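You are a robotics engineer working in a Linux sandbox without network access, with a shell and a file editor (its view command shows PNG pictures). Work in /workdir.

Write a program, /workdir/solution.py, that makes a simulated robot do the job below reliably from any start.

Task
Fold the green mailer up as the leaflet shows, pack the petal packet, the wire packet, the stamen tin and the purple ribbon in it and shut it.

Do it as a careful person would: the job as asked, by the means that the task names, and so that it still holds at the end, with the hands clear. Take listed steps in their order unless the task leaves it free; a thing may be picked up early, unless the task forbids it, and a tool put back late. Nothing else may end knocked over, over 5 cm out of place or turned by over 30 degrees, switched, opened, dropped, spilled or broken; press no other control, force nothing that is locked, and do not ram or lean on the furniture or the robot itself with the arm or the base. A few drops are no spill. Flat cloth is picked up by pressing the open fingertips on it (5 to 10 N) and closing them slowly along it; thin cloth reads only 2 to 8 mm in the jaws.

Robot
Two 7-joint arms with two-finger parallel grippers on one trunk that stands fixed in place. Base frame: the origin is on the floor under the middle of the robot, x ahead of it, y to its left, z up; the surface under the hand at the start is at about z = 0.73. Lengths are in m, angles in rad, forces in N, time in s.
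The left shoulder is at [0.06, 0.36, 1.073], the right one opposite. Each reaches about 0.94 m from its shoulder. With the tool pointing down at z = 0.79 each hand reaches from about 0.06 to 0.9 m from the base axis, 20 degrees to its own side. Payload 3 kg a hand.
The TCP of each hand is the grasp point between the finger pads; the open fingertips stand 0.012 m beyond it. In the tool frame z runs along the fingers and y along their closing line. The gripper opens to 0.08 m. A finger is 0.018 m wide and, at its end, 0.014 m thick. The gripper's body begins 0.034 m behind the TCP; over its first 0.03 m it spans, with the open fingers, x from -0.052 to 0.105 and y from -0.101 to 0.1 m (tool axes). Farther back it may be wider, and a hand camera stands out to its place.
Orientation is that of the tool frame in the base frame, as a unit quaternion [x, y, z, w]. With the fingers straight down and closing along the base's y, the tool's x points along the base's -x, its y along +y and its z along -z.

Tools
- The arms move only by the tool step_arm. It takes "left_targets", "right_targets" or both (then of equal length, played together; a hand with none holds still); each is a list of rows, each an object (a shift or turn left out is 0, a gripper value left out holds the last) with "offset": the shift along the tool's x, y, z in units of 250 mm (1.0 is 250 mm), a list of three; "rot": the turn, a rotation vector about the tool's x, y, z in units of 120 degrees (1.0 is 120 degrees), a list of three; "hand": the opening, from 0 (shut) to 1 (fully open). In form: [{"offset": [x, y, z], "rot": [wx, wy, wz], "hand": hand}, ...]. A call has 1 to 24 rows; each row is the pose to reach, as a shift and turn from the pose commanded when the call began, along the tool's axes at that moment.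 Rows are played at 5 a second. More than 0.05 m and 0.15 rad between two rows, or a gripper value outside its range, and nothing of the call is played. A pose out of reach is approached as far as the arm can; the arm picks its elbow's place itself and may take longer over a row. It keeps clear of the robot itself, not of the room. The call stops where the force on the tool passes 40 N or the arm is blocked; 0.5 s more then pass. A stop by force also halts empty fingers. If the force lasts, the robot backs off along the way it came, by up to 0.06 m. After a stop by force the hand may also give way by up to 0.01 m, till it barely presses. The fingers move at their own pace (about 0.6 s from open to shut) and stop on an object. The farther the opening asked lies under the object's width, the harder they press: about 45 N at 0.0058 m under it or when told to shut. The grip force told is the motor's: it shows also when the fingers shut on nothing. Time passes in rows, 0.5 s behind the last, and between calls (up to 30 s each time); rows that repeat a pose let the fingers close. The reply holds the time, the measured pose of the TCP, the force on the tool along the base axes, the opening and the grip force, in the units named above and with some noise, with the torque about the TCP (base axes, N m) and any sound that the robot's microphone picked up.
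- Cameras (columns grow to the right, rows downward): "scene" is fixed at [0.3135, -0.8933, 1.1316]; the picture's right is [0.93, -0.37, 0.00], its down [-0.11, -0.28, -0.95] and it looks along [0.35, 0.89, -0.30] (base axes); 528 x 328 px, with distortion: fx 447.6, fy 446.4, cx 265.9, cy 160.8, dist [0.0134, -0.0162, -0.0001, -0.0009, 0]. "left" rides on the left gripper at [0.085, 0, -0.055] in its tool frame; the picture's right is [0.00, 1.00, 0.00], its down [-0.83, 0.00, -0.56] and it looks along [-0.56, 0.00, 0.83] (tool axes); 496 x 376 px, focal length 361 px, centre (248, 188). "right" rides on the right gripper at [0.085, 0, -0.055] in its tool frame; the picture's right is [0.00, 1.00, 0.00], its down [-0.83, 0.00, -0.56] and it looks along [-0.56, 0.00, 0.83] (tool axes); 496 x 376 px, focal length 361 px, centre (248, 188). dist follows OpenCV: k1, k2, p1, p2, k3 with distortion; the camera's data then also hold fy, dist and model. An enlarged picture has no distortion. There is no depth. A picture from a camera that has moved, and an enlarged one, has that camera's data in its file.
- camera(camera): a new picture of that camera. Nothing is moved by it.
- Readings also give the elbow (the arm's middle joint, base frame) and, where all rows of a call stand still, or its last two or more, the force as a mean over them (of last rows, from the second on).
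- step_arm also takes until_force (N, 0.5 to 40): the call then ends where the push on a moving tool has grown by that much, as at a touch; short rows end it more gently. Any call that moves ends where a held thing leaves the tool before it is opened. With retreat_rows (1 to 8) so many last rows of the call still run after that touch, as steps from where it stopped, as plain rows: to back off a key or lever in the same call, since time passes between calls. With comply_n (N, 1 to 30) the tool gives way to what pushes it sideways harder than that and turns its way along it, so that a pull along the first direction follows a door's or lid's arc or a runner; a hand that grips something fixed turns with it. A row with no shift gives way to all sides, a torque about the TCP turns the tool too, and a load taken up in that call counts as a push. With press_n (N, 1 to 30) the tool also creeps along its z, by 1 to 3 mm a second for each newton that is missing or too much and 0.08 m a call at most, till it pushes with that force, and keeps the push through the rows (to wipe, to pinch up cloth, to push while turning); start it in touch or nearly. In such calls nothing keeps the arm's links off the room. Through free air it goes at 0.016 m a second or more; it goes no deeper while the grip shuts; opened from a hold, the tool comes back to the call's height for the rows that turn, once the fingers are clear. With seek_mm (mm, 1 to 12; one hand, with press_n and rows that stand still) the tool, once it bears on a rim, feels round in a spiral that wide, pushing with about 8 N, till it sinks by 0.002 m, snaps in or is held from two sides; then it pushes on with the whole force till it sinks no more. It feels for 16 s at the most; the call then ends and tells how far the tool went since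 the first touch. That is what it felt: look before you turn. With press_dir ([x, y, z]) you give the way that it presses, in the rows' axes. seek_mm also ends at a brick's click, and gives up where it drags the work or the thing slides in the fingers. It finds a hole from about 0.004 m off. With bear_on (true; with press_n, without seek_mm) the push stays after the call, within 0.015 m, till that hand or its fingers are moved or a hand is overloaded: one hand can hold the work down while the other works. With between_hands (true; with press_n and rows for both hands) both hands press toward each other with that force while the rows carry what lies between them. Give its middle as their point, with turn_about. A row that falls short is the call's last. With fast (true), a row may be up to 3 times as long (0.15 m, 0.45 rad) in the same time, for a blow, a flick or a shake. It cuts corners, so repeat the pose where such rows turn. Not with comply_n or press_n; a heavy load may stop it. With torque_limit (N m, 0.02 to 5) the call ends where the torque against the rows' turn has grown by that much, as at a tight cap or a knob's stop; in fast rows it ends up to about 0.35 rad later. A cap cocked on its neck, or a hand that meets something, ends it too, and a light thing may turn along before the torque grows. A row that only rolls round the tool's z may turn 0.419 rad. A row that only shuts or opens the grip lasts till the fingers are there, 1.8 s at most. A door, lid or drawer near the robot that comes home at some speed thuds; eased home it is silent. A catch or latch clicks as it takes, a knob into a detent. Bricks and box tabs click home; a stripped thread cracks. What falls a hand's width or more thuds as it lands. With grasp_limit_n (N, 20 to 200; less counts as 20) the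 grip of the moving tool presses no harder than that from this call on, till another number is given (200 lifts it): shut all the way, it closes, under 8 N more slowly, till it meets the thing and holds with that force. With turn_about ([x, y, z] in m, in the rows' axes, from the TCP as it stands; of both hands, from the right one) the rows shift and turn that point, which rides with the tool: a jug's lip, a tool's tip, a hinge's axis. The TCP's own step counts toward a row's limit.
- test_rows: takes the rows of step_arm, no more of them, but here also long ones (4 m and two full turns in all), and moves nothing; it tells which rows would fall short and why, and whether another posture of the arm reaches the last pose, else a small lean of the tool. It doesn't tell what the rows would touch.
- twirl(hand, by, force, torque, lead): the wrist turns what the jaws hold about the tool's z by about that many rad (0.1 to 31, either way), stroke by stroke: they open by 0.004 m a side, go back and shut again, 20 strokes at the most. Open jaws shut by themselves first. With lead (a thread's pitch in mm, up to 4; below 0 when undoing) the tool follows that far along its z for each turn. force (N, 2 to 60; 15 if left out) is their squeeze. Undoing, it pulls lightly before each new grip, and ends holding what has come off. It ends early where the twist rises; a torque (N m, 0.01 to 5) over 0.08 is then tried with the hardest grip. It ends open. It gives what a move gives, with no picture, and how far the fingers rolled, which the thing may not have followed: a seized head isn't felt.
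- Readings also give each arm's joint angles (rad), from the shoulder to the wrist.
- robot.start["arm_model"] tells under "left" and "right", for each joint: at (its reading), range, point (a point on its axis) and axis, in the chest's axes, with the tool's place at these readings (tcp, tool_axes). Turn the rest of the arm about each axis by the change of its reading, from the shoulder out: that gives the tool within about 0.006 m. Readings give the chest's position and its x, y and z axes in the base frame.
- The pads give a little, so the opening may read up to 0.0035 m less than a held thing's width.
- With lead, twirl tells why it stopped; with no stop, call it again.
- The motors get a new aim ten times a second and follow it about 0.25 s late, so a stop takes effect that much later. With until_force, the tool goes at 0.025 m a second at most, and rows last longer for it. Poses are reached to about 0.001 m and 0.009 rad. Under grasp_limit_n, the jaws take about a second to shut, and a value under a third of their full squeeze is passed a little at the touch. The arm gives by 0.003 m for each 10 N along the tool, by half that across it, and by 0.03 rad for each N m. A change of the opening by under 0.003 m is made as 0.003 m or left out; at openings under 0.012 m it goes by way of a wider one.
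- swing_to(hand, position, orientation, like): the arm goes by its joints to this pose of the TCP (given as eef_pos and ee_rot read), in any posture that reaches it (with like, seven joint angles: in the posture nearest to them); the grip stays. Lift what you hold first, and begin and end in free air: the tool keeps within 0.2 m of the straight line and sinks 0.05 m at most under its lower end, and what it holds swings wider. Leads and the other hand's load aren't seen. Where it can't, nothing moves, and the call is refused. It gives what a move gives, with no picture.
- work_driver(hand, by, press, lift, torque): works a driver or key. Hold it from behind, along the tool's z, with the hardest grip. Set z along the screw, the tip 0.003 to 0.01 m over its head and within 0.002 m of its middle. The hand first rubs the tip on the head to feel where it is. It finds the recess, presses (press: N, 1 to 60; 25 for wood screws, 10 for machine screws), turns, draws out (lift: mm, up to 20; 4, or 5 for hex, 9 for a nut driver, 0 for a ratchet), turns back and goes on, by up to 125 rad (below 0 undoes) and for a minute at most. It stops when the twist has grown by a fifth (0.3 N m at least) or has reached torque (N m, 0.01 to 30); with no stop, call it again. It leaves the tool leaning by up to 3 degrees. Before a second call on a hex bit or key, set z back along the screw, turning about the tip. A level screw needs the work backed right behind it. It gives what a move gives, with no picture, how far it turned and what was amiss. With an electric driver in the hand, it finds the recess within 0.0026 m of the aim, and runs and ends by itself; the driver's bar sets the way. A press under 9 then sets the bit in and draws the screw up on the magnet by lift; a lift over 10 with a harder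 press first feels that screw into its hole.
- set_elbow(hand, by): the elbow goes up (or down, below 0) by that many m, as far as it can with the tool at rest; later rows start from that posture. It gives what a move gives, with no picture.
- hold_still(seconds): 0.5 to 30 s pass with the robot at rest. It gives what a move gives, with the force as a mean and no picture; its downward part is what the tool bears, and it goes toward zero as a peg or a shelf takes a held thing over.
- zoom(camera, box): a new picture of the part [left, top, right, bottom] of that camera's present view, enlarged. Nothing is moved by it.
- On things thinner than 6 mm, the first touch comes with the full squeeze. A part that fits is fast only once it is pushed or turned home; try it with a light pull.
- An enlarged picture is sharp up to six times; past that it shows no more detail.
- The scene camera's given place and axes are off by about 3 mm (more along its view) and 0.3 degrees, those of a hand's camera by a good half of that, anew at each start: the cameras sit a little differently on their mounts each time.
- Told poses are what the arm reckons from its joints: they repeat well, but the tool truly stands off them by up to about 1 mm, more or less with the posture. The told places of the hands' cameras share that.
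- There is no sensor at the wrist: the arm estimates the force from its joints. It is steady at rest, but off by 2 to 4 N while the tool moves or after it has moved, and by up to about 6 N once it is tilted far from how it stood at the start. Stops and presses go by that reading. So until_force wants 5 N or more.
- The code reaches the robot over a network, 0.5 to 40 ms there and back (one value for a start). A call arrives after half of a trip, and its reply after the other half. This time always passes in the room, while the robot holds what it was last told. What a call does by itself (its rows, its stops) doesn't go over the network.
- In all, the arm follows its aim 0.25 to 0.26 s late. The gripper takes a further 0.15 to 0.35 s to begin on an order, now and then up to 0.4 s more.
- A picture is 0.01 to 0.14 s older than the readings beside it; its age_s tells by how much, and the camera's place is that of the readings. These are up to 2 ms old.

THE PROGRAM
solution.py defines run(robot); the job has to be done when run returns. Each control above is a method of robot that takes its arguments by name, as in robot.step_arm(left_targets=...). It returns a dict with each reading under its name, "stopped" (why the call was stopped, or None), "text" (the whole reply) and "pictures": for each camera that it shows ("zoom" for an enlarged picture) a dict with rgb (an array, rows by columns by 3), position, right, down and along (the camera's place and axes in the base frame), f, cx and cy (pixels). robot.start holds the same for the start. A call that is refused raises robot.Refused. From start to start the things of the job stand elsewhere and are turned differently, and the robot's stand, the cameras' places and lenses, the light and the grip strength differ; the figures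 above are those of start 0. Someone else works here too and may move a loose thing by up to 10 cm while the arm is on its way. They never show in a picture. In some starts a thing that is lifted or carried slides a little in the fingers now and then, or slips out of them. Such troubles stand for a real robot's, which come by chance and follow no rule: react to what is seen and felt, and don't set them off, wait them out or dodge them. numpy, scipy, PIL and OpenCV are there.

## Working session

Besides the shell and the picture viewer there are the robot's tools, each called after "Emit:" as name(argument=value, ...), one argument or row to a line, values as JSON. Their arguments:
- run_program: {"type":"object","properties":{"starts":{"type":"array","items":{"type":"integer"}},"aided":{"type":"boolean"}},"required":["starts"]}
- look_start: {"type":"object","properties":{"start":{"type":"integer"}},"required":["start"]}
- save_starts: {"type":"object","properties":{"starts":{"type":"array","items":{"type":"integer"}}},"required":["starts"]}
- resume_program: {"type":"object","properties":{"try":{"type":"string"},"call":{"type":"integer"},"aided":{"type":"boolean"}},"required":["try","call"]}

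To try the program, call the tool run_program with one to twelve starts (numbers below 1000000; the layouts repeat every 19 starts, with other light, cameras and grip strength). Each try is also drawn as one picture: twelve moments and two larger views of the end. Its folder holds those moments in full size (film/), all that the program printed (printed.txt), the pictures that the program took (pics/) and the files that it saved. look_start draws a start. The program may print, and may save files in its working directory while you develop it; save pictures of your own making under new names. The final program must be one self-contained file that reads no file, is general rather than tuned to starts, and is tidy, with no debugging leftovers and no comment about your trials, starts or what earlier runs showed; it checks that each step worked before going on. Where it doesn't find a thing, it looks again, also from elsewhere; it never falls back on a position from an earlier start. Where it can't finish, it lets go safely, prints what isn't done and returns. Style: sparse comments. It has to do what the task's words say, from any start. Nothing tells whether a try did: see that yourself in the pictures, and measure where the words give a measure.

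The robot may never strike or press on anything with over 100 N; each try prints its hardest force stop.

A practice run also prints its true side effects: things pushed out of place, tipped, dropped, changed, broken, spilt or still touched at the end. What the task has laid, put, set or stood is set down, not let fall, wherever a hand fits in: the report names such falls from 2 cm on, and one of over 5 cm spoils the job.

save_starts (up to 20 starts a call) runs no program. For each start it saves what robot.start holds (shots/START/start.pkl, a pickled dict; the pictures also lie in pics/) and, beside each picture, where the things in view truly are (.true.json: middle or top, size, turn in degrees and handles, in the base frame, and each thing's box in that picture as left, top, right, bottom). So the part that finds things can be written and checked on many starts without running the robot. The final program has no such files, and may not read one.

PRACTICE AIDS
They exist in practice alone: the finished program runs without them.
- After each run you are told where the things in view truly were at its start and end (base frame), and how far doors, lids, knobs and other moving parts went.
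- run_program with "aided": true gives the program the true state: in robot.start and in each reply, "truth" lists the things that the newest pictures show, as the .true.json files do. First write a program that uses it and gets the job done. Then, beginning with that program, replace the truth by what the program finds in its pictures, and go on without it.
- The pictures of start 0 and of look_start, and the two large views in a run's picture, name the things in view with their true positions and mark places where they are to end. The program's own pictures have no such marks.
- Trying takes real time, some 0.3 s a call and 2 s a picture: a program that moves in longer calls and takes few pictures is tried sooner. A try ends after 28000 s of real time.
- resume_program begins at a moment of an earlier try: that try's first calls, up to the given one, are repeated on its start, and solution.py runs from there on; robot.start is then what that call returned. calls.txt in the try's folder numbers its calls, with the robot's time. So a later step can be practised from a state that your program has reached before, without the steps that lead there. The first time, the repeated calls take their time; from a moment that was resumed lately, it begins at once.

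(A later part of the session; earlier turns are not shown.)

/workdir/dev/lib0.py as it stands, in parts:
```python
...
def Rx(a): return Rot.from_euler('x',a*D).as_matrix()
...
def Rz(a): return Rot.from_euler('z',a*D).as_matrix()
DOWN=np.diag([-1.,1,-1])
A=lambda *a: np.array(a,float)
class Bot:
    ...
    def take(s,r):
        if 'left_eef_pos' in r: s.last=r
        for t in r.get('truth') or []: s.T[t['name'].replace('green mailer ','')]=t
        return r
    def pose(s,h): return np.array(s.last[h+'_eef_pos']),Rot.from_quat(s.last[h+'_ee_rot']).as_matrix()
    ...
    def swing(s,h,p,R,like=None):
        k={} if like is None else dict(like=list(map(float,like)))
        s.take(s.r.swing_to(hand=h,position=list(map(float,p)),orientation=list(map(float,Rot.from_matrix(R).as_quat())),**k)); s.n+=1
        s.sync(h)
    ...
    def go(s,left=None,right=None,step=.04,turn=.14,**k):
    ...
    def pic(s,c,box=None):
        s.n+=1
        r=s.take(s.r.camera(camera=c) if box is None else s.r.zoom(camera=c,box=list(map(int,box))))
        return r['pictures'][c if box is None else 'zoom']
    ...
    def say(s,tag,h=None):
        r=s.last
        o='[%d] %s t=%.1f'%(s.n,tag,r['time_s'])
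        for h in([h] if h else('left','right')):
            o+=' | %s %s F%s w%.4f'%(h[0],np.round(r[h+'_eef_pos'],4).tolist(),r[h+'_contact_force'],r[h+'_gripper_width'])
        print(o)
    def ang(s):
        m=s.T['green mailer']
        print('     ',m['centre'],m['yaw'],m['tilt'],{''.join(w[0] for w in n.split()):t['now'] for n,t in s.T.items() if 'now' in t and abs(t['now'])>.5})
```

Emit:
run_program(
  starts=[13],
  aided=true,
)

```text
start 13: the program ran to its end; ended at 26 s after 19 calls; force stops 0; side effects: parcel left back ear is still touched; parcel left side is still touched; picture: runs/015_start13/film.png
truly, at the start (base frame, m): green mailer middle [0.42, -0.12, 0.731], turned -90.0 degrees; petal packet middle [0.396, 0.345, 0.745], turned 83.0 degrees; green mailer inside top [0.424, -0.12, 0.733], turned -90.0 degrees; wire packet middle [0.481, 0.335, 0.744], turned 83.0 degrees; stamen tin middle [0.38, 0.206, 0.745], turned -7.0 degrees; purple ribbon middle [0.464, 0.196, 0.745], turned 173.0 degrees; parts board middle [0.429, 0.281, 0.733], turned -7.0 degrees; green mailer left inner wall middle [0.421, 0.069, 0.731], turned to 0.0 degrees (shut 90.0, open 0.0); green mailer left outer wall middle [0.42, 0.005, 0.731], turned to -0.0 degrees (shut 90.0, open 0.0); green mailer left front ear middle [0.336, -0.003, 0.731], turned to -0.0 degrees (shut 90.0, open 0.0); green mailer front wall middle [0.335, -0.12, 0.731], turned to 0.0 degrees (shut 90.0, open 0.0); green mailer left wall top middle [0.421, 0.037, 0.731], turned to 0.0 degrees (shut 90.0, open 0.0); green mailer left back ear middle [0.505, -0.003, 0.731], turned to 0.0 degrees (shut 90.0, open 0.0); green mailer back wall middle [0.505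, -0.121, 0.731], turned to -0.0 degrees (shut 90.0, open 0.0); green mailer right outer wall middle [0.419, -0.245, 0.731], turned to -0.0 degrees (shut 90.0, open 0.0); green mailer right front ear middle [0.335, -0.237, 0.731], turned to -0.0 degrees (shut 90.0, open 0.0)
truly, at the end (base frame, m): green mailer middle [0.405, -0.122, 0.731], turned -90.0 degrees; petal packet middle [0.396, 0.345, 0.745], turned 83.0 degrees; green mailer inside top [0.409, -0.122, 0.733], turned -90.0 degrees; wire packet middle [0.481, 0.335, 0.744], turned 83.0 degrees; stamen tin middle [0.38, 0.206, 0.745], turned -7.0 degrees; purple ribbon middle [0.464, 0.196, 0.745], turned 173.0 degrees; green mailer left outer wall middle [0.405, 0.003, 0.731], turned to -0.0 degrees (shut 90.0, open 0.0); green mailer left wall top middle [0.405, 0.035, 0.731], turned to 0.0 degrees (shut 90.0, open 0.0); green mailer left back ear middle [0.489, -0.005, 0.731], turned to -0.0 degrees (shut 90.0, open 0.0); green mailer left inner wall middle [0.404, 0.067, 0.732], turned to -0.0 degrees (shut 90.0, open 0.0); green mailer right front ear middle [0.321, -0.24, 0.732], turned to 0.0 degrees (shut 90.0, open 0.0); green mailer right wall top middle [0.405, -0.28, 0.732], turned to 0.0 degrees (shut 90.0, open 0.0); green mailer right inner wall middle [0.405, -0.311, 0.732], turned to 0.0 degrees (shut 90.0, open 0.0); green mailer right outer wall middle [0.405, -0.247, 0.732], turned to 0.0 degrees (shut 90.0, open 0.0); green mailer back wall middle [0.491, -0.122, 0.732], turned to 0.0 degrees (shut 90.0, open 0.0); green mailer left lid wing middle [0.575, -0.016, 0.732], turned to 0.0 degrees (shut 90.0, open 0.0)
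truly, parts that move: green mailer left inner wall turns from 90 (shut) to 0 (open) degrees: 0 at the start, 0 to 0 on the way, -0 at the end; green mailer left outer wall turns from 90 (shut) to 0 (open) degrees: -0 at the start, -0 to -0 on the way, -0 at the end; green mailer left front ear turns from 90 (shut) to 0 (open) degrees: -0 at the start, -0 to -0 on the way, 0 at the end; green mailer front wall turns from 90 (shut) to 0 (open) degrees: 0 at the start, 0 to 0 on the way, 0 at the end; green mailer left wall top turns from 90 (shut) to 0 (open) degrees: 0 at the start, 0 to 0 on the way, 0 at the end; green mailer left back ear turns from 90 (shut) to 0 (open) degrees: 0 at the start, 0 to 0 on the way, -0 at the end; green mailer back wall turns from 90 (shut) to 0 (open) degrees: -0 at the start, -0 to -0 on the way, 0 at the end; green mailer right outer wall turns from 90 (shut) to 0 (open) degrees: -0 at the start, -0 to -0 on the way, 0 at the end
[3] free t=6.8 | l [0.4206, -0.0902, 0.7502] F[1.3, -1.5, -1.7] w0.0800 | r [0.4197, -0.3105, 0.7495] F[-0.5, -0.9, 1.4] w0.0000
[7] drag t=13.7 | l [0.4159, -0.0896, 0.7451] F[1.9, -0.1, 5.7] w0.0800
[0.418, -0.121, 0.731]
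[8] drag t=14.4 | l [0.4109, -0.0903, 0.7451] F[2.6, -0.7, 5.5] w0.0800
[0.417, -0.121, 0.731]
[9] drag t=15.3 | l [0.4011, -0.0902, 0.7454] F[2.8, -0.8, 4.8] w0.0800
[0.413, -0.121, 0.731]
[10] drag t=16.3 | l [0.3906, -0.0901, 0.7453] F[2.2, -0.4, 5.4] w0.0800
[0.41, -0.122, 0.731]
[11] drag t=17.2 | l [0.381, -0.0894, 0.7452] F[2.6, -0.6, 6.5] w0.0800
[0.405, -0.122, 0.731]
      [0.405, -0.122, 0.731] -90.0 0 {}
[15] 15 t=22.5 | r [0.3184, -0.2964, 0.8298] F[-1.4, -1.0, 1.2] w0.0000
      [0.405, -0.122, 0.731] -90.0 0 {}
[16] 30 t=23.6 | r [0.3282, -0.2919, 0.8373] F[-1.4, -0.9, 1.0] w0.0000
      [0.405, -0.122, 0.731] -90.0 0 {}
[17] 45 t=24.7 | r [0.3387, -0.2874, 0.8429] F[-1.1, -1.5, 1.0] w0.0000
      [0.405, -0.122, 0.731] -90.0 0 {}
[18] 60 t=25.9 | r [0.3503, -0.2818, 0.8454] F[-1.5, -2.2, 0.9] w0.0000
      [0.405, -0.122, 0.731] -90.0 0 {}
```

```bash
cd /workdir; cat $(ls -d runs/* | tail -1)/printed.txt | head -22; dev/sheet . scene 4 400 1
```

```text
[3] free t=6.8 | l [0.4206, -0.0902, 0.7502] F[1.3, -1.5, -1.7] w0.0800 | r [0.4197, -0.3105, 0.7495] F[-0.5, -0.9, 1.4] w0.0000
[7] drag t=13.7 | l [0.4159, -0.0896, 0.7451] F[1.9, -0.1, 5.7] w0.0800
[0.418, -0.121, 0.731]
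[8] drag t=14.4 | l [0.4109, -0.0903, 0.7451] F[2.6, -0.7, 5.5] w0.0800
[0.417, -0.121, 0.731]
[9] drag t=15.3 | l [0.4011, -0.0902, 0.7454] F[2.8, -0.8, 4.8] w0.0800
[0.413, -0.121, 0.731]
[10] drag t=16.3 | l [0.3906, -0.0901, 0.7453] F[2.2, -0.4, 5.4] w0.0800
[0.41, -0.122, 0.731]
[11] drag t=17.2 | l [0.381, -0.0894, 0.7452] F[2.6, -0.6, 6.5] w0.0800
[0.405, -0.122, 0.731]
      [0.405, -0.122, 0.731] -90.0 0 {}
[15] 15 t=22.5 | r [0.3184, -0.2964, 0.8298] F[-1.4, -1.0, 1.2] w0.0000
      [0.405, -0.122, 0.731] -90.0 0 {}
[16] 30 t=23.6 | r [0.3282, -0.2919, 0.8373] F[-1.4, -0.9, 1.0] w0.0000
      [0.405, -0.122, 0.731] -90.0 0 {}
[17] 45 t=24.7 | r [0.3387, -0.2874, 0.8429] F[-1.1, -1.5, 1.0] w0.0000
      [0.405, -0.122, 0.731] -90.0 0 {}
[18] 60 t=25.9 | r [0.3503, -0.2818, 0.8454] F[-1.5, -2.2, 0.9] w0.0000
      [0.405, -0.122, 0.731] -90.0 0 {}
/workdir/runs/015_start13 2
```

View /tmp/s.png

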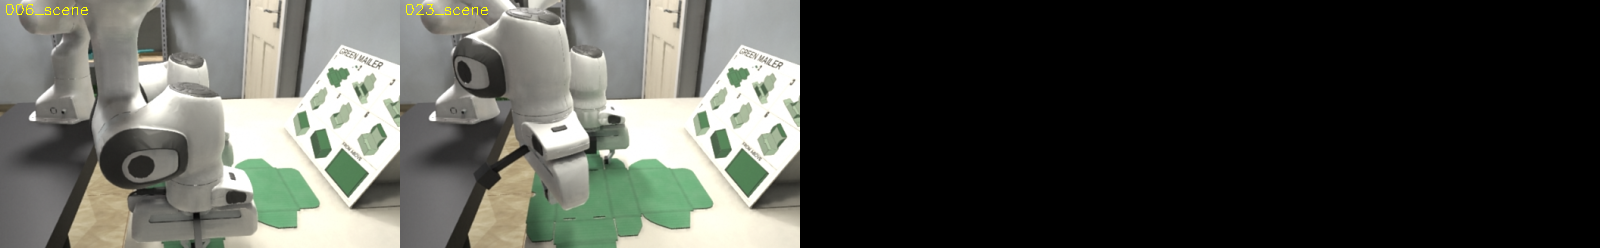

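```bash
cd /workdir
cat > dev/e6.py <<'E'
def run(robot):
    b=Bot(robot); b.pic('scene')
    M=Rz(3.3); C=A(.522,-.161,.73)
    W=lambda u,v,z: C+M@A(u,v,z)
    RL=M@Rz(-90)@DOWN
    b.swing('right',W(-.085,-.16,.12),M@Rz(90)@DOWN)
    b.swing('left',W(-.035,.04,.12),RL)
    b.go(left=[(W(-.035,.04,.02),RL,1)]); b.go(left=[(W(-.035,.04,.01),RL,1)],step=.002); b.say('hold')
    e=A(-.009,0,.012)
    def lift(name,hinge,L,u,tops,pre=.002):
        def P(v,z,lean): R=M@Rx(-lean)@Rz(90)@DOWN; return (W(u,v,z)-R@e,R,0)
        b.go(right=[P(hinge-L-.01,.03,8),P(hinge-L-.008,.004,8)]); b.go(right=[P(hinge-L-.008,0.0,8)],step=.002)
        b.go(right=[P(hinge-L+.004,0.0,8)],step=.002,until_force=5); b.say('edge','right')
        p,R=b.pose('right'); L1=hinge-(M.T@(p+R@e-C))[1]; print(L,L1); L=L1-pre
        b.go(right=[P(hinge-L,0.0,8)])
        b.go(right=[P(hinge-L*np.cos(a*D)-.0015*np.sin(a*D),.0015-.0015*np.cos(a*D)+L*np.sin(a*D),8-a*.4) for a in (4,9,15,22,29,36,43,50)]); b.say('50','right'); b.ang()
        return P
    P=lift('ear',-.0925,.0525,-.082,0)
    b.pic('scene')
    b.go(right=[P(-.135,.025,-12),P(-.16,.015,-12)],step=.01); b.ang()
    b.go(right=[P(-.16,.005,-12)])
    for a in (60,90,110,130,150):
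        b.go(right=[P(-.13,.008,-12)]+[P(-.0925-.038*np.cos(x*D)-.0015*np.sin(x*D),.0015+.038*np.sin(x*D)-.0015*np.cos(x*D),-12) for x in np.linspace(30,a,8)]); b.ang()
        b.go(right=[P(-.0925-.038*np.cos(x*D)-.0015*np.sin(x*D),.0015+.038*np.sin(x*D)-.0015*np.cos(x*D),-12) for x in np.linspace(a,30,5)]+[P(-.16,.008,-12)]); b.ang()
    b.take(robot.hold_still(seconds=20)); b.ang()
    b.pic('scene')
E
dev/mk dev/lib0.py dev/e6.py
```

```text
(no output)
```

Emit:
run_program(
  starts=[0],
  aided=true,
)

```text
start 0: the program ran to its end; ended at 58 s after 25 calls; force stops 1, the hardest at 40 N; side effects: none; picture: runs/016_start0/film.png
truly, at the start (base frame, m): green mailer middle [0.522, -0.161, 0.731], turned -87.0 degrees; petal packet middle [0.67, 0.237, 0.745], turned 120.0 degrees; green mailer inside top [0.526, -0.161, 0.733], turned -87.0 degrees; wire packet middle [0.743, 0.28, 0.744], turned 120.0 degrees; stamen tin middle [0.741, 0.117, 0.745], turned 30.0 degrees; purple ribbon middle [0.814, 0.16, 0.745], turned -150.0 degrees; green mailer right back ear middle [0.613, -0.273, 0.731], turned to 0.0 degrees (shut 90.0, open 0.0); green mailer right lid wing middle [0.698, -0.257, 0.731], turned to 0.0 degrees (shut 90.0, open 0.0); green mailer back wall middle [0.608, -0.156, 0.731], turned to -0.0 degrees (shut 90.0, open 0.0); green mailer right outer wall middle [0.529, -0.286, 0.731], turned to -0.0 degrees (shut 90.0, open 0.0); green mailer lid middle [0.691, -0.151, 0.731], turned to -0.0 degrees (shut 90.0, open 0.0); green mailer right wall top middle [0.531, -0.318, 0.731], turned to 0.0 degrees (shut 90.0, open 0.0); green mailer right inner wall middle [0.533, -0.35, 0.731], turned to 0.0 degrees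 (shut 90.0, open 0.0); green mailer tuck flap middle [0.771, -0.146, 0.731], turned to -0.0 degrees (shut 90.0, open 0.0); green mailer right front ear middle [0.445, -0.283, 0.731], turned to -0.0 degrees (shut 90.0, open 0.0); green mailer left lid wing middle [0.686, -0.045, 0.731], turned to 0.0 degrees (shut 90.0, open 0.0)
truly, at the end (base frame, m): petal packet middle [0.67, 0.237, 0.745], turned 120.0 degrees; wire packet middle [0.743, 0.28, 0.744], turned 120.0 degrees; stamen tin middle [0.741, 0.117, 0.745], turned 30.0 degrees; purple ribbon middle [0.814, 0.16, 0.745], turned -150.0 degrees; green mailer right front ear middle [0.447, -0.285, 0.732], turned to 0.0 degrees (shut 90.0, open 0.0); green mailer front wall middle [0.439, -0.168, 0.732], turned to 0.0 degrees (shut 90.0, open 0.0); green mailer right wall top middle [0.534, -0.319, 0.732], turned to -0.0 degrees (shut 90.0, open 0.0); green mailer right inner wall middle [0.536, -0.351, 0.732], turned to -0.0 degrees (shut 90.0, open 0.0); green mailer left front ear middle [0.432, -0.05, 0.732], turned to 0.0 degrees (shut 90.0, open 0.0); green mailer right outer wall middle [0.532, -0.287, 0.732], turned to 0.0 degrees (shut 90.0, open 0.0); green mailer left wall top middle [0.514, -0.005, 0.732], turned to -0.0 degrees (shut 90.0, open 0.0); green mailer back wall middle [0.609, -0.157, 0.732], turned to -0.0 degrees (shut 90.0, open 0.0); green mailer left back ear middle [0.6, -0.04, 0.732], turned to 0.0 degrees (shut 90.0, open 0.0); green mailer left inner wall middle [0.512, 0.027, 0.732], turned to -0.0 degrees (shut 90.0, open 0.0); green mailer right back ear middle [0.615, -0.274, 0.732], turned to 0.0 degrees (shut 90.0, open 0.0); green mailer lid middle [0.693, -0.151,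 0.731], turned to 0.0 degrees (shut 90.0, open 0.0)
truly, parts that move: green mailer right back ear turns from 90 (shut) to 0 (open) degrees: 0 at the start, 0 to 0 on the way, 0 at the end; green mailer right lid wing turns from 90 (shut) to 0 (open) degrees: 0 at the start, 0 to 0 on the way, 0 at the end; green mailer back wall turns from 90 (shut) to 0 (open) degrees: -0 at the start, -0 to -0 on the way, -0 at the end; green mailer right outer wall turns from 90 (shut) to 0 (open) degrees: -0 at the start, -0 to -0 on the way, 0 at the end; green mailer lid turns from 90 (shut) to 0 (open) degrees: -0 at the start, -0 to -0 on the way, 0 at the end; green mailer right wall top turns from 90 (shut) to 0 (open) degrees: 0 at the start, 0 to 0 on the way, -0 at the end; green mailer right inner wall turns from 90 (shut) to 0 (open) degrees: 0 at the start, 0 to 0 on the way, -0 at the end; green mailer tuck flap turns from 90 (shut) to 0 (open) degrees: -0 at the start, -0 to -0 on the way, -0 at the end
[5] hold t=8.1 | l [0.4858, -0.1228, 0.7455] F[-0.6, 2.0, 13.3] w0.0799 | r [0.4463, -0.3255, 0.8502] F[0.7, -1.5, 1.7] w0.0799
STOP stopped in row 3 (right hand): the force on the tool changed by as much as was asked; the commanded pose now l
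[8] edge t=11.6 | r [0.4483, -0.3249, 0.7436] F[0.3, 0.6, 0.1] w0.0000
0.0525 0.05966899830425984
STOP stopped in row 1 (right hand): the force on the tool passed its limit at 40 N (the readings are from after the
[10] 50 t=15.0 | r [0.4479, -0.3074, 0.7845] F[-0.8, -0.9, 0.9] w0.0000
      [0.523, -0.162, 0.731] -86.0 0 {}
      [0.523, -0.162, 0.731] -86.0 0 {}
      [0.523, -0.162, 0.731] -86.0 0 {}
      [0.523, -0.162, 0.731] -86.0 0 {}
      [0.524, -0.162, 0.732] -86.0 0 {}
      [0.524, -0.162, 0.732] -86.0 0 {}
      [0.524, -0.162, 0.732] -86.0 0 {}
      [0.524, -0.162, 0.732] -86.0 0 {}
      [0.524, -0.162, 0.732] -86.0 0 {}
      [0.524, -0.162, 0.732] -86.0 0 {}
      [0.524, -0.162, 0.732] -86.0 0 {}
      [0.524, -0.162, 0.732] -86.0 0 {}
      [0.524, -0.162, 0.732] -86.0 0 {}
```

```bash
cd /workdir; cat > dev/e6.py <<'E'
def run(robot):
    b=Bot(robot); b.pic('scene')
    M=Rz(3.3); C=A(.522,-.161,.73)
    W=lambda u,v,z: C+M@A(u,v,z)
    RL=M@Rz(-90)@DOWN
    b.swing('right',W(-.085,-.16,.12),M@Rz(90)@DOWN)
    b.swing('left',W(-.045,.04,.12),RL)
    b.go(left=[(W(-.045,.04,.02),RL,1)]); b.go(left=[(W(-.045,.04,.01),RL,1)],step=.002); b.say('hold')
    e=A(-.009,0,.012)
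    def tip():
        p,R=b.pose('right'); return np.round(M.T@(p+R@e-C)*1000,1)
    def lift(name,hinge,L,u,z0,pre=.002):
        def P(v,z,lean): R=M@Rx(-lean)@Rz(90)@DOWN; return (W(u,v,z)-R@e,R,0)
        b.go(right=[P(hinge-L-.01,.03,8),P(hinge-L-.008,.004,8)]); b.go(right=[P(hinge-L-.006,z0,8)],step=.002); print(tip(),b.last['right_contact_force'])
        for d in(-.003,-.001,.001,.003):
            b.go(right=[P(hinge-L+d,z0,8)],step=.001); print(tip(),b.last['right_contact_force'])
        L-=pre
        b.go(right=[P(hinge-L*np.cos(a*D)-.0015*np.sin(a*D),.0015+(z0-.0015)*np.cos(a*D)+L*np.sin(a*D),8-a*.4) for a in (4,9,15,22,29,36,43,50)]); b.say('50','right'); b.ang()
        return P
    for z0 in(.0012,.0006,0):
        P=lift('ear',-.0925,.0525,-.082,z0,.003)
        if b.T['right front ear']['now']>20: break
    else: return
    b.pic('scene')
    b.go(right=[P(-.135,.025,-12),P(-.16,.015,-12)],step=.01); b.ang()
    b.go(right=[P(-.16,.005,-12)])
    for a in (60,90,110,130,150):
        b.go(right=[P(-.13,.008,-12)]+[P(-.0925-.038*np.cos(x*D)-.0015*np.sin(x*D),.0015+.038*np.sin(x*D)-.0015*np.cos(x*D),-12) for x in np.linspace(30,a,8)]); b.ang()
        b.go(right=[P(-.0925-.038*np.cos(x*D)-.0015*np.sin(x*D),.0015+.038*np.sin(x*D)-.0015*np.cos(x*D),-12) for x in np.linspace(a,30,5)]+[P(-.16,.008,-12)]); b.ang()
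    b.take(robot.hold_still(seconds=20)); b.ang()
    b.pic('scene')
E
dev/mk dev/lib0.py dev/e6.py
```

```text
(no output)
```

Emit:
run_program(
  starts=[0],
  aided=true,
)

```text
start 0: the program ran to its end; ended at 33 s after 26 calls; force stops 0; side effects: parcel is still touched; parcel front is still touched; picture: runs/017_start0/film.png
truly, at the start (base frame, m): green mailer middle [0.522, -0.161, 0.731], turned -87.0 degrees; petal packet middle [0.67, 0.237, 0.745], turned 120.0 degrees; green mailer inside top [0.526, -0.161, 0.733], turned -87.0 degrees; wire packet middle [0.743, 0.28, 0.744], turned 120.0 degrees; stamen tin middle [0.741, 0.117, 0.745], turned 30.0 degrees; purple ribbon middle [0.814, 0.16, 0.745], turned -150.0 degrees; green mailer right back ear middle [0.613, -0.273, 0.731], turned to 0.0 degrees (shut 90.0, open 0.0); green mailer right lid wing middle [0.698, -0.257, 0.731], turned to 0.0 degrees (shut 90.0, open 0.0); green mailer back wall middle [0.608, -0.156, 0.731], turned to -0.0 degrees (shut 90.0, open 0.0); green mailer right outer wall middle [0.529, -0.286, 0.731], turned to -0.0 degrees (shut 90.0, open 0.0); green mailer lid middle [0.691, -0.151, 0.731], turned to -0.0 degrees (shut 90.0, open 0.0); green mailer right wall top middle [0.531, -0.318, 0.731], turned to 0.0 degrees (shut 90.0, open 0.0); green mailer right inner wall middle [0.533, -0.35, 0.731], turned to 0.0 degrees (shut 90.0, open 0.0); green mailer tuck flap middle [0.771, -0.146, 0.731], turned to -0.0 degrees (shut 90.0, open 0.0); green mailer right front ear middle [0.445, -0.283, 0.731], turned to -0.0 degrees (shut 90.0, open 0.0); green mailer left lid wing middle [0.686, -0.045, 0.731], turned to 0.0 degrees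 (shut 90.0, open 0.0)
truly, at the end (base frame, m): green mailer middle [0.523, -0.161, 0.731], turned -87.0 degrees; petal packet middle [0.67, 0.237, 0.745], turned 120.0 degrees; green mailer inside top [0.527, -0.16, 0.733], turned -87.0 degrees; wire packet middle [0.743, 0.28, 0.744], turned 120.0 degrees; stamen tin middle [0.741, 0.117, 0.745], turned 30.0 degrees; purple ribbon middle [0.814, 0.16, 0.745], turned -150.0 degrees; green mailer right front ear middle [0.445, -0.282, 0.732], turned to 0.3 degrees (shut 90.0, open 0.0); green mailer front wall middle [0.438, -0.165, 0.731], turned to 0.0 degrees (shut 90.0, open 0.0); green mailer right outer wall middle [0.529, -0.285, 0.732], turned to 0.0 degrees (shut 90.0, open 0.0); green mailer right wall top middle [0.531, -0.318, 0.732], turned to -0.0 degrees (shut 90.0, open 0.0); green mailer right inner wall middle [0.533, -0.349, 0.732], turned to -0.0 degrees (shut 90.0, open 0.0); green mailer left wall top middle [0.515, -0.003, 0.732], turned to -0.0 degrees (shut 90.0, open 0.0); green mailer back wall middle [0.609, -0.156, 0.731], turned to 0.0 degrees (shut 90.0, open 0.0); green mailer left back ear middle [0.601, -0.039, 0.732], turned to 0.0 degrees (shut 90.0, open 0.0); green mailer left inner wall middle [0.513, 0.028, 0.732], turned to -0.0 degrees (shut 90.0, open 0.0); green mailer right back ear middle [0.613, -0.273, 0.732], turned to 0.0 degrees (shut 90.0, open 0.0)
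truly, parts that move: green mailer right back ear turns from 90 (shut) to 0 (open) degrees: 0 at the start, 0 to 0 on the way, 0 at the end; green mailer right lid wing turns from 90 (shut) to 0 (open) degrees: 0 at the start, 0 to 0 on the way, 0 at the end; green mailer back wall turns from 90 (shut) to 0 (open) degrees: -0 at the start, -0 to -0 on the way, 0 at the end; green mailer right outer wall turns from 90 (shut) to 0 (open) degrees: -0 at the start, -0 to -0 on the way, 0 at the end; green mailer lid turns from 90 (shut) to 0 (open) degrees: -0 at the start, -0 to -0 on the way, -0 at the end; green mailer right wall top turns from 90 (shut) to 0 (open) degrees: 0 at the start, 0 to 0 on the way, -0 at the end; green mailer right inner wall turns from 90 (shut) to 0 (open) degrees: 0 at the start, 0 to 0 on the way, -0 at the end; green mailer tuck flap turns from 90 (shut) to 0 (open) degrees: -0 at the start, -0 to -0 on the way, -0 at the end
[5] hold t=8.0 | l [0.4754, -0.1237, 0.7455] F[-2.0, 3.2, 13.8] w0.0799 | r [0.4462, -0.3253, 0.8503] F[0.4, -1.3, 1.6] w0.0799
[ -81.6 -151.2    1.8] [0.8, 0.8, -0.1]
[ -81.9 -147.8    1.3] [0.5, 0.5, -0.1]
[ -82.  -146.1    1.4] [0.3, -0.8, 0.2]
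[ -82.1 -145.8    1.5] [1.4, -6.1, 0.1]
[ -82.2 -145.3    1.4] [0.5, -8.8, 0.7]
[12] 50 t=16.6 | r [0.4482, -0.3024, 0.7795] F[0.9, 0.3, 1.1] w0.0000
      [0.523, -0.161, 0.731] -87.0 0 {}
[ -81.8 -150.5    0.6] [0.1, 0.6, 1.4]
[ -81.7 -148.2    1.2] [-0.2, 0.1, 1.1]
[ -82.  -145.9    0.2] [-0.4, -0.4, 0.8]
[ -82.  -145.1    0.6] [-0.9, -2.5, 0.7]
[ -82.3 -144.6    0.6] [-0.6, -8.2, 1.3]
[19] 50 t=24.8 | r [0.448, -0.302, 0.7786] F[-0.2, 0.8, 0.9] w0.0000
      [0.523, -0.161, 0.731] -87.0 0 {}
[ -81.6 -150.8    0.4] [0.5, -0.3, 3.0]
[ -81.3 -148.3    0.5] [0.4, -1.3, 3.2]
[ -82.  -145.6    0.4] [-1.0, -1.3, 2.2]
[ -81.8 -144.3    0.4] [0.1, -3.8, 0.9]
[ -81.9 -144.3    0.4] [0.2, -6.5, 1.0]
[26] 50 t=33.2 | r [0.4484, -0.3018, 0.779] F[0.3, 0.0, 0.5] w0.0000
      [0.523, -0.161, 0.731] -87.0 0 {}
```

```bash
cd /workdir; cat > dev/e7.py <<'E'
def run(robot):
    b=Bot(robot); b.pic('scene')
    M=Rz(3.3); C=A(.522,-.161,.73)
    W=lambda u,v,z: C+M@A(u,v,z)
    RL=M@Rz(-90)@DOWN
    b.swing('right',W(-.085,-.16,.12),M@Rz(90)@DOWN)
    b.swing('left',W(-.045,.09,.12),RL)
    b.go(left=[(W(-.045,.09,.02),RL,1)]); b.go(left=[(W(-.045,.09,.009),RL,1)],step=.002); b.say('hold')
    def lift(name,hinge,L,u,z0,pre,lean,R0,e,g=0):
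        def tip():
            p,R=b.pose('right'); return M.T@(p+R@e-C)*1000
        def P(v,z,lean): R=M@Rx(-lean)@R0; return (W(u,v,z)-R@e,R,g)
        b.go(right=[P(hinge-L-.01,.03,lean)]);b.go(right=[P(hinge-L-.008,.004,lean)]); b.go(right=[P(hinge-L-.006,z0,lean)],step=.002)
        b.go(right=[P(hinge-L+pre,z0,lean)],step=.002)
        L-=pre; o=name
        for a in (0,1.5,3,5,8,12,16,22,30,40,50):
            if a: b.go(right=[P(hinge-L*np.cos(a*D)-.0015*np.sin(a*D),.0015+(z0-.0015)*np.cos(a*D)+L*np.sin(a*D),lean)])
            t=tip(); n=b.T['right front ear']['now']; o+=' (%.1f %.1f F%.0f a%.1f)'%(t[1],t[2],b.last['right_contact_force'][1],n)
            if a>4 and n<1: break
        print(o)
        b.go(right=[P(hinge-L-.015,.04,lean)]); print('  rest',b.T['right front ear']['now'])
        if b.T['right front ear']['now']>3:
            b.go(right=[(W(u,-.1,.09),M@Rz(90)@DOWN,0),(W(u,-.1,.04),M@Rz(90)@DOWN,0),(W(u,-.125,.022),M@Rz(90)@DOWN,0)]); b.go(right=[(W(u,-.125,.0152),M@Rz(90)@DOWN,0)],step=.002); b.go(right=[(W(u,-.125,.04),M@Rz(90)@DOWN,0)]); print('  flat',b.T['right front ear']['now'])
    X=Rz(90)@DOWN
    lift('x8',-.0925,.0525,-.082,.0005,.003,8,X,A(-.009,0,.012))
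    lift('x15',-.0925,.0525,-.082,.0005,.003,15,X,A(-.009,0,.012))
    lift('y0',-.0925,.0525,-.082,.0005,.003,0,DOWN,A(0,.013,.012))
    lift('y6',-.0925,.0525,-.082,.0005,.003,6,DOWN,A(0,.013,.012))
    lift('pad',-.0925,.0525,-.082,.0012,.003,-5,DOWN,A(0,-.04,.012),1)
    b.go(right=[(W(-.08,-.16,.1),DOWN,.3)]); b.pic('right',[150,230,346,376])
E
dev/mk dev/lib0.py dev/e7.py
```

```text
(no output)
```

Emit:
run_program(
  starts=[0],
  aided=true,
)

```text
start 0: the program ran to its end; ended at 93 s after 87 calls; force stops 0; side effects: parcel is still touched; parcel front is still touched; parcel left front ear is still touched; parcel left side is still touched; picture: runs/018_start0/film.png
truly, at the start (base frame, m): green mailer middle [0.522, -0.161, 0.731], turned -87.0 degrees; petal packet middle [0.67, 0.237, 0.745], turned 120.0 degrees; green mailer inside top [0.526, -0.161, 0.733], turned -87.0 degrees; wire packet middle [0.743, 0.28, 0.744], turned 120.0 degrees; stamen tin middle [0.741, 0.117, 0.745], turned 30.0 degrees; purple ribbon middle [0.814, 0.16, 0.745], turned -150.0 degrees; green mailer right back ear middle [0.613, -0.273, 0.731], turned to 0.0 degrees (shut 90.0, open 0.0); green mailer right lid wing middle [0.698, -0.257, 0.731], turned to 0.0 degrees (shut 90.0, open 0.0); green mailer back wall middle [0.608, -0.156, 0.731], turned to -0.0 degrees (shut 90.0, open 0.0); green mailer right outer wall middle [0.529, -0.286, 0.731], turned to -0.0 degrees (shut 90.0, open 0.0); green mailer lid middle [0.691, -0.151, 0.731], turned to -0.0 degrees (shut 90.0, open 0.0); green mailer right wall top middle [0.531, -0.318, 0.731], turned to 0.0 degrees (shut 90.0, open 0.0); green mailer right inner wall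 middle [0.533, -0.35, 0.731], turned to 0.0 degrees (shut 90.0, open 0.0); green mailer tuck flap middle [0.771, -0.146, 0.731], turned to -0.0 degrees (shut 90.0, open 0.0); green mailer right front ear middle [0.445, -0.283, 0.731], turned to -0.0 degrees (shut 90.0, open 0.0); green mailer left lid wing middle [0.686, -0.045, 0.731], turned to 0.0 degrees (shut 90.0, open 0.0)
truly, at the end (base frame, m): green mailer middle [0.523, -0.162, 0.732], turned -87.0 degrees; petal packet middle [0.67, 0.237, 0.745], turned 120.0 degrees; wire packet middle [0.743, 0.28, 0.744], turned 120.0 degrees; stamen tin middle [0.741, 0.117, 0.745], turned 30.0 degrees; purple ribbon middle [0.814, 0.16, 0.745], turned -150.0 degrees; green mailer left front ear middle [0.432, -0.049, 0.731], turned to 0.0 degrees (shut 90.0, open 0.0); green mailer left outer wall middle [0.516, -0.037, 0.732], turned to 0.1 degrees (shut 90.0, open 0.0); green mailer left wall top middle [0.514, -0.005, 0.732], turned to -0.0 degrees (shut 90.0, open 0.0); green mailer front wall middle [0.438, -0.166, 0.731], turned to 0.0 degrees (shut 90.0, open 0.0); green mailer right front ear middle [0.445, -0.283, 0.736], turned to 11.4 degrees (shut 90.0, open 0.0); green mailer left inner wall middle [0.513, 0.027, 0.732], turned to -0.0 degrees (shut 90.0, open 0.0); green mailer right wall top middle [0.532, -0.319, 0.732], turned to -0.0 degrees (shut 90.0, open 0.0); green mailer right inner wall middle [0.533, -0.351, 0.732], turned to -0.0 degrees (shut 90.0, open 0.0); green mailer right outer wall middle [0.53, -0.286, 0.732], turned to 0.0 degrees (shut 90.0, open 0.0); green mailer left back ear middle [0.601, -0.04, 0.732], turned to 0.1 degrees (shut 90.0, open 0.0); green mailer back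 wall middle [0.608, -0.157, 0.732], turned to 0.0 degrees (shut 90.0, open 0.0)
truly, parts that move: green mailer right back ear turns from 90 (shut) to 0 (open) degrees: 0 at the start, 0 to 0 on the way, 0 at the end; green mailer right lid wing turns from 90 (shut) to 0 (open) degrees: 0 at the start, 0 to 0 on the way, 0 at the end; green mailer back wall turns from 90 (shut) to 0 (open) degrees: -0 at the start, -0 to -0 on the way, 0 at the end; green mailer right outer wall turns from 90 (shut) to 0 (open) degrees: -0 at the start, -0 to -0 on the way, 0 at the end; green mailer lid turns from 90 (shut) to 0 (open) degrees: -0 at the start, -0 to -0 on the way, -0 at the end; green mailer right wall top turns from 90 (shut) to 0 (open) degrees: 0 at the start, 0 to 0 on the way, -0 at the end; green mailer right inner wall turns from 90 (shut) to 0 (open) degrees: 0 at the start, 0 to 0 on the way, -0 at the end; green mailer tuck flap turns from 90 (shut) to 0 (open) degrees: -0 at the start, -0 to -0 on the way, -0 at the end
[5] hold t=8.1 | l [0.4723, -0.0736, 0.7455] F[-1.1, 3.1, 15.6] w0.0799 | r [0.4462, -0.3255, 0.8503] F[0.8, -1.4, 1.8] w0.0799
x8 (-145.2 0.4 F-11 a0.0) (-144.9 1.1 F-9 a0.8) (-144.8 1.6 F-8 a1.4) (-144.6 3.5 F-9 a3.5) (-144.5 6.7 F-8 a7.0) (-143.9 9.8 F-8 a10.4) (-140.3 13.7 F-2 a-0.0)
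  rest 0.0
x15 (-145.4 0.6 F-11 a-0.0) (-145.4 1.4 F-7 a0.8) (-145.2 2.2 F-7 a1.7) (-145.0 3.9 F-7 a3.6) (-144.7 6.8 F-7 a6.8) (-144.0 9.9 F-9 a10.1) (-143.4 13.0 F-7 a13.7) (-138.7 18.3 F0 a2.9) (-136.2 25.1 F-0 a2.9) (-131.6 32.4 F-0 a2.9) (-125.7 37.8 F0 a2.9)
  rest 2.9
y0 (-144.6 0.4 F-10 a3.0) (-144.3 1.5 F-10 a4.1) (-143.7 2.3 F-6 a5.3) (-143.6 3.8 F-8 a6.8) (-143.0 6.5 F-7 a9.6) (-142.6 9.8 F-7 a13.4) (-141.9 13.8 F-6 a18.1) (-140.2 18.4 F-6 a23.4) (-137.2 25.2 F-5 a31.6) (-132.0 32.4 F-4 a41.5) (-126.3 38.7 F-4 a51.1)
  rest 21.3
  flat 11.0
y6 (-145.3 0.4 F-9 a11.1) (-144.5 0.6 F-6 a11.5) (-144.3 2.4 F-5 a13.4) (-143.8 4.2 F-5 a15.5) (-143.2 6.2 F-5 a18.1) (-142.2 10.6 F-2 a23.0) (-141.0 13.6 F-3 a26.6) (-138.9 18.4 F-1 a32.3) (-136.5 24.4 F-1 a36.3) (-131.4 32.1 F-0 a45.2) (-125.7 37.9 F-1 a53.4)
  rest 22.8
  flat 11.4
pad (-143.4 1.4 F-5 a11.5) (-143.2 1.6 F-5 a11.6) (-143.1 2.3 F-4 a12.6) (-142.7 4.7 F-3 a15.2) (-142.1 6.9 F-2 a17.8) (-141.4 10.2 F0 a21.3) (-140.7 13.9 F0 a23.4) (-139.2 18.5 F-0 a28.0) (-136.6 24.5 F-1 a34.0) (-131.9 32.3 F-0 a42.9) (-126.0 37.9 F-2 a51.9)
  rest 21.0
  flat 11.4
```

```bash
cd /workdir; cat > dev/e8.py <<'E'
def run(robot):
    b=Bot(robot); b.pic('scene')
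    M=Rz(3.3); C=A(.522,-.161,.73)
    W=lambda u,v,z: C+M@A(u,v,z)
    RL=M@Rz(-90)@DOWN
    b.swing('right',W(-.085,-.16,.12),M@DOWN)
    b.swing('left',W(-.045,.13,.12),RL)
    b.go(left=[(W(-.045,.13,.02),RL,1)]); b.go(left=[(W(-.045,.13,.009),RL,1)],step=.002); b.say('hold')
    hinge,L,u,z0,pre=-.0925,.0525,-.082,.0005,.003
    e=A(0,.013,.012)
    def P(v,z,lean): R=M@Rx(-lean)@DOWN; return (W(u,v,z)-R@e,R,0)
    def Q(a,r,lean,o=.0015): return P(hinge-r*np.cos(a*D)-o*np.sin(a*D),.0015-o*np.cos(a*D)+r*np.sin(a*D),lean)
    now=lambda: b.T['right front ear']['now']
    b.go(right=[P(hinge-L-.01,.03,3)]);b.go(right=[P(hinge-L-.008,.004,3)]); b.go(right=[P(hinge-L-.006,z0,3)],step=.002)
    b.go(right=[P(hinge-L+pre,z0,3)],step=.002)
    b.go(right=[Q(a,L-pre,3,.001) for a in(2,5,9,14,20,27,34,42,50)]); print(now())
    b.go(right=[Q(50,.07,3),Q(0,.07,-10,-.003)]); print('rest',now())
    if now()<10: return
    b.go(right=[Q(15,.048,-10)])
    for top,dw in((70,0),(70,15),(90,0),(90,0),(110,0),(130,0),(130,15),(150,0),(178,0),(178,15)):
        a0=now()
        b.go(right=[Q(x,.044,-10 if x<100 else -10+(x-100)*.2,.0015 if x<150 else .0015+(x-150)*.00005) for x in np.linspace(a0-12,top,10)]); a=now()
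        if dw: b.take(robot.hold_still(seconds=dw))
        f=b.last['right_contact_force']
        b.go(right=[Q(x,.046,-10) for x in np.linspace(top,max(15,a0-12),8)]); r=now(); b.take(robot.hold_still(seconds=3))
        print(top,dw,'at',a,f,'rest',r,now())
    b.take(robot.hold_still(seconds=30)); print(now())
    b.pic('scene')
E
dev/mk dev/lib0.py dev/e8.py
```

```text
(no output)
```

Emit:
run_program(
  starts=[0],
  aided=true,
)

```text
start 0: the program ran to its end; ended at 177 s after 47 calls; force stops 0; side effects: parcel left front ear is still touched; parcel left side is still touched; picture: runs/019_start0/film.png
truly, at the start (base frame, m): green mailer middle [0.522, -0.161, 0.731], turned -87.0 degrees; petal packet middle [0.67, 0.237, 0.745], turned 120.0 degrees; green mailer inside top [0.526, -0.161, 0.733], turned -87.0 degrees; wire packet middle [0.743, 0.28, 0.744], turned 120.0 degrees; stamen tin middle [0.741, 0.117, 0.745], turned 30.0 degrees; purple ribbon middle [0.814, 0.16, 0.745], turned -150.0 degrees; green mailer right back ear middle [0.613, -0.273, 0.731], turned to 0.0 degrees (shut 90.0, open 0.0); green mailer right lid wing middle [0.698, -0.257, 0.731], turned to 0.0 degrees (shut 90.0, open 0.0); green mailer back wall middle [0.608, -0.156, 0.731], turned to -0.0 degrees (shut 90.0, open 0.0); green mailer right outer wall middle [0.529, -0.286, 0.731], turned to -0.0 degrees (shut 90.0, open 0.0); green mailer lid middle [0.691, -0.151, 0.731], turned to -0.0 degrees (shut 90.0, open 0.0); green mailer right wall top middle [0.531, -0.318, 0.731], turned to 0.0 degrees (shut 90.0, open 0.0); green mailer right inner wall middle [0.533, -0.35, 0.731], turned to 0.0 degrees (shut 90.0, open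 0.0); green mailer tuck flap middle [0.771, -0.146, 0.731], turned to -0.0 degrees (shut 90.0, open 0.0); green mailer right front ear middle [0.445, -0.283, 0.731], turned to -0.0 degrees (shut 90.0, open 0.0); green mailer left lid wing middle [0.686, -0.045, 0.731], turned to 0.0 degrees (shut 90.0, open 0.0)
truly, at the end (base frame, m): green mailer middle [0.523, -0.161, 0.731], turned -87.0 degrees; petal packet middle [0.67, 0.237, 0.745], turned 120.0 degrees; green mailer inside top [0.527, -0.161, 0.733], turned -87.0 degrees; wire packet middle [0.743, 0.28, 0.744], turned 120.0 degrees; stamen tin middle [0.741, 0.117, 0.745], turned 30.0 degrees; purple ribbon middle [0.814, 0.16, 0.745], turned -150.0 degrees; green mailer left front ear middle [0.432, -0.049, 0.731], turned to -0.1 degrees (shut 90.0, open 0.0); green mailer right front ear middle [0.443, -0.252, 0.756], turned to 103.7 degrees (shut 90.0, open 0.0); green mailer left outer wall middle [0.516, -0.036, 0.731], turned to -0.0 degrees (shut 90.0, open 0.0); green mailer left wall top middle [0.514, -0.004, 0.731], turned to 0.2 degrees (shut 90.0, open 0.0); green mailer left inner wall middle [0.512, 0.028, 0.732], turned to -0.0 degrees (shut 90.0, open 0.0); green mailer right outer wall middle [0.53, -0.286, 0.732], turned to 0.0 degrees (shut 90.0, open 0.0); green mailer right wall top middle [0.531, -0.318, 0.732], turned to -0.0 degrees (shut 90.0, open 0.0); green mailer right inner wall middle [0.533, -0.35, 0.732], turned to -0.0 degrees (shut 90.0, open 0.0); green mailer front wall middle [0.438, -0.166, 0.732], turned to 0.0 degrees (shut 90.0, open 0.0); green mailer left back ear middle [0.6, -0.039, 0.732], turned to 0.8 degrees (shut 90.0, open 0.0)
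truly, parts that move: green mailer right back ear turns from 90 (shut) to 0 (open) degrees: 0 at the start, 0 to 0 on the way, 0 at the end; green mailer right lid wing turns from 90 (shut) to 0 (open) degrees: 0 at the start, 0 to 0 on the way, 0 at the end; green mailer back wall turns from 90 (shut) to 0 (open) degrees: -0 at the start, -0 to -0 on the way, -0 at the end; green mailer right outer wall turns from 90 (shut) to 0 (open) degrees: -0 at the start, -0 to -0 on the way, 0 at the end; green mailer lid turns from 90 (shut) to 0 (open) degrees: -0 at the start, -0 to -0 on the way, -0 at the end; green mailer right wall top turns from 90 (shut) to 0 (open) degrees: 0 at the start, 0 to 0 on the way, -0 at the end; green mailer right inner wall turns from 90 (shut) to 0 (open) degrees: 0 at the start, 0 to 0 on the way, -0 at the end; green mailer tuck flap turns from 90 (shut) to 0 (open) degrees: -0 at the start, -0 to -0 on the way, -0 at the end
[5] hold t=7.1 | l [0.47, -0.034, 0.7453] F[-2.8, 5.3, 15.2] w0.0799 | r [0.4461, -0.3254, 0.8501] F[0.3, -0.2, 1.3] w0.0799
49.5
rest 20.0
70 0 at 70.7 [1.2, 1.4, 0.6] rest 35.2 35.2
70 15 at 71.3 [-0.6, -1.2, 0.1] rest 40.2 40.2
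90 0 at 89.8 [0.2, -2.2, -0.1] rest 44.3 44.2
90 0 at 91.1 [1.1, -0.1, 0.7] rest 46.5 46.4
110 0 at 110.6 [-0.1, 0.3, 0.8] rest 55.1 55.1
130 0 at 130.0 [0.8, -1.0, 1.0] rest 65.7 65.7
130 15 at 129.8 [0.2, -0.4, 0.7] rest 77.3 77.3
150 0 at 150.2 [-0.4, -0.7, 0.4] rest 82.1 82.1
178 0 at 172.0 [-1.7, -2.3, 7.0] rest 91.2 91.1
178 15 at 172.0 [-2.0, -3.1, 6.7] rest 103.7 103.7
103.7
```

```bash
cd /workdir
python3 - <<'E'
s=open('dev/e8.py').read()
s=s.replace("((70,0),(70,15),(90,0),(90,0),(110,0),(130,0),(130,15),(150,0),(178,0),(178,15))","((100,0),(100,5),(100,10),(100,15),(100,30),(100,60),(100,120),(140,0),(140,30))")
s=s.replace("if dw: b.take(robot.hold_still(seconds=dw))","for k in range(0,dw,30): b.take(robot.hold_still(seconds=min(30,dw-k)))")
s=s.replace("b.take(robot.hold_still(seconds=3))","pass").replace("    b.take(robot.hold_still(seconds=30)); print(now())\n","")
open('dev/e8.py','w').write(s)
E
dev/mk dev/lib0.py dev/e8.py
```

```text
(no output)
```

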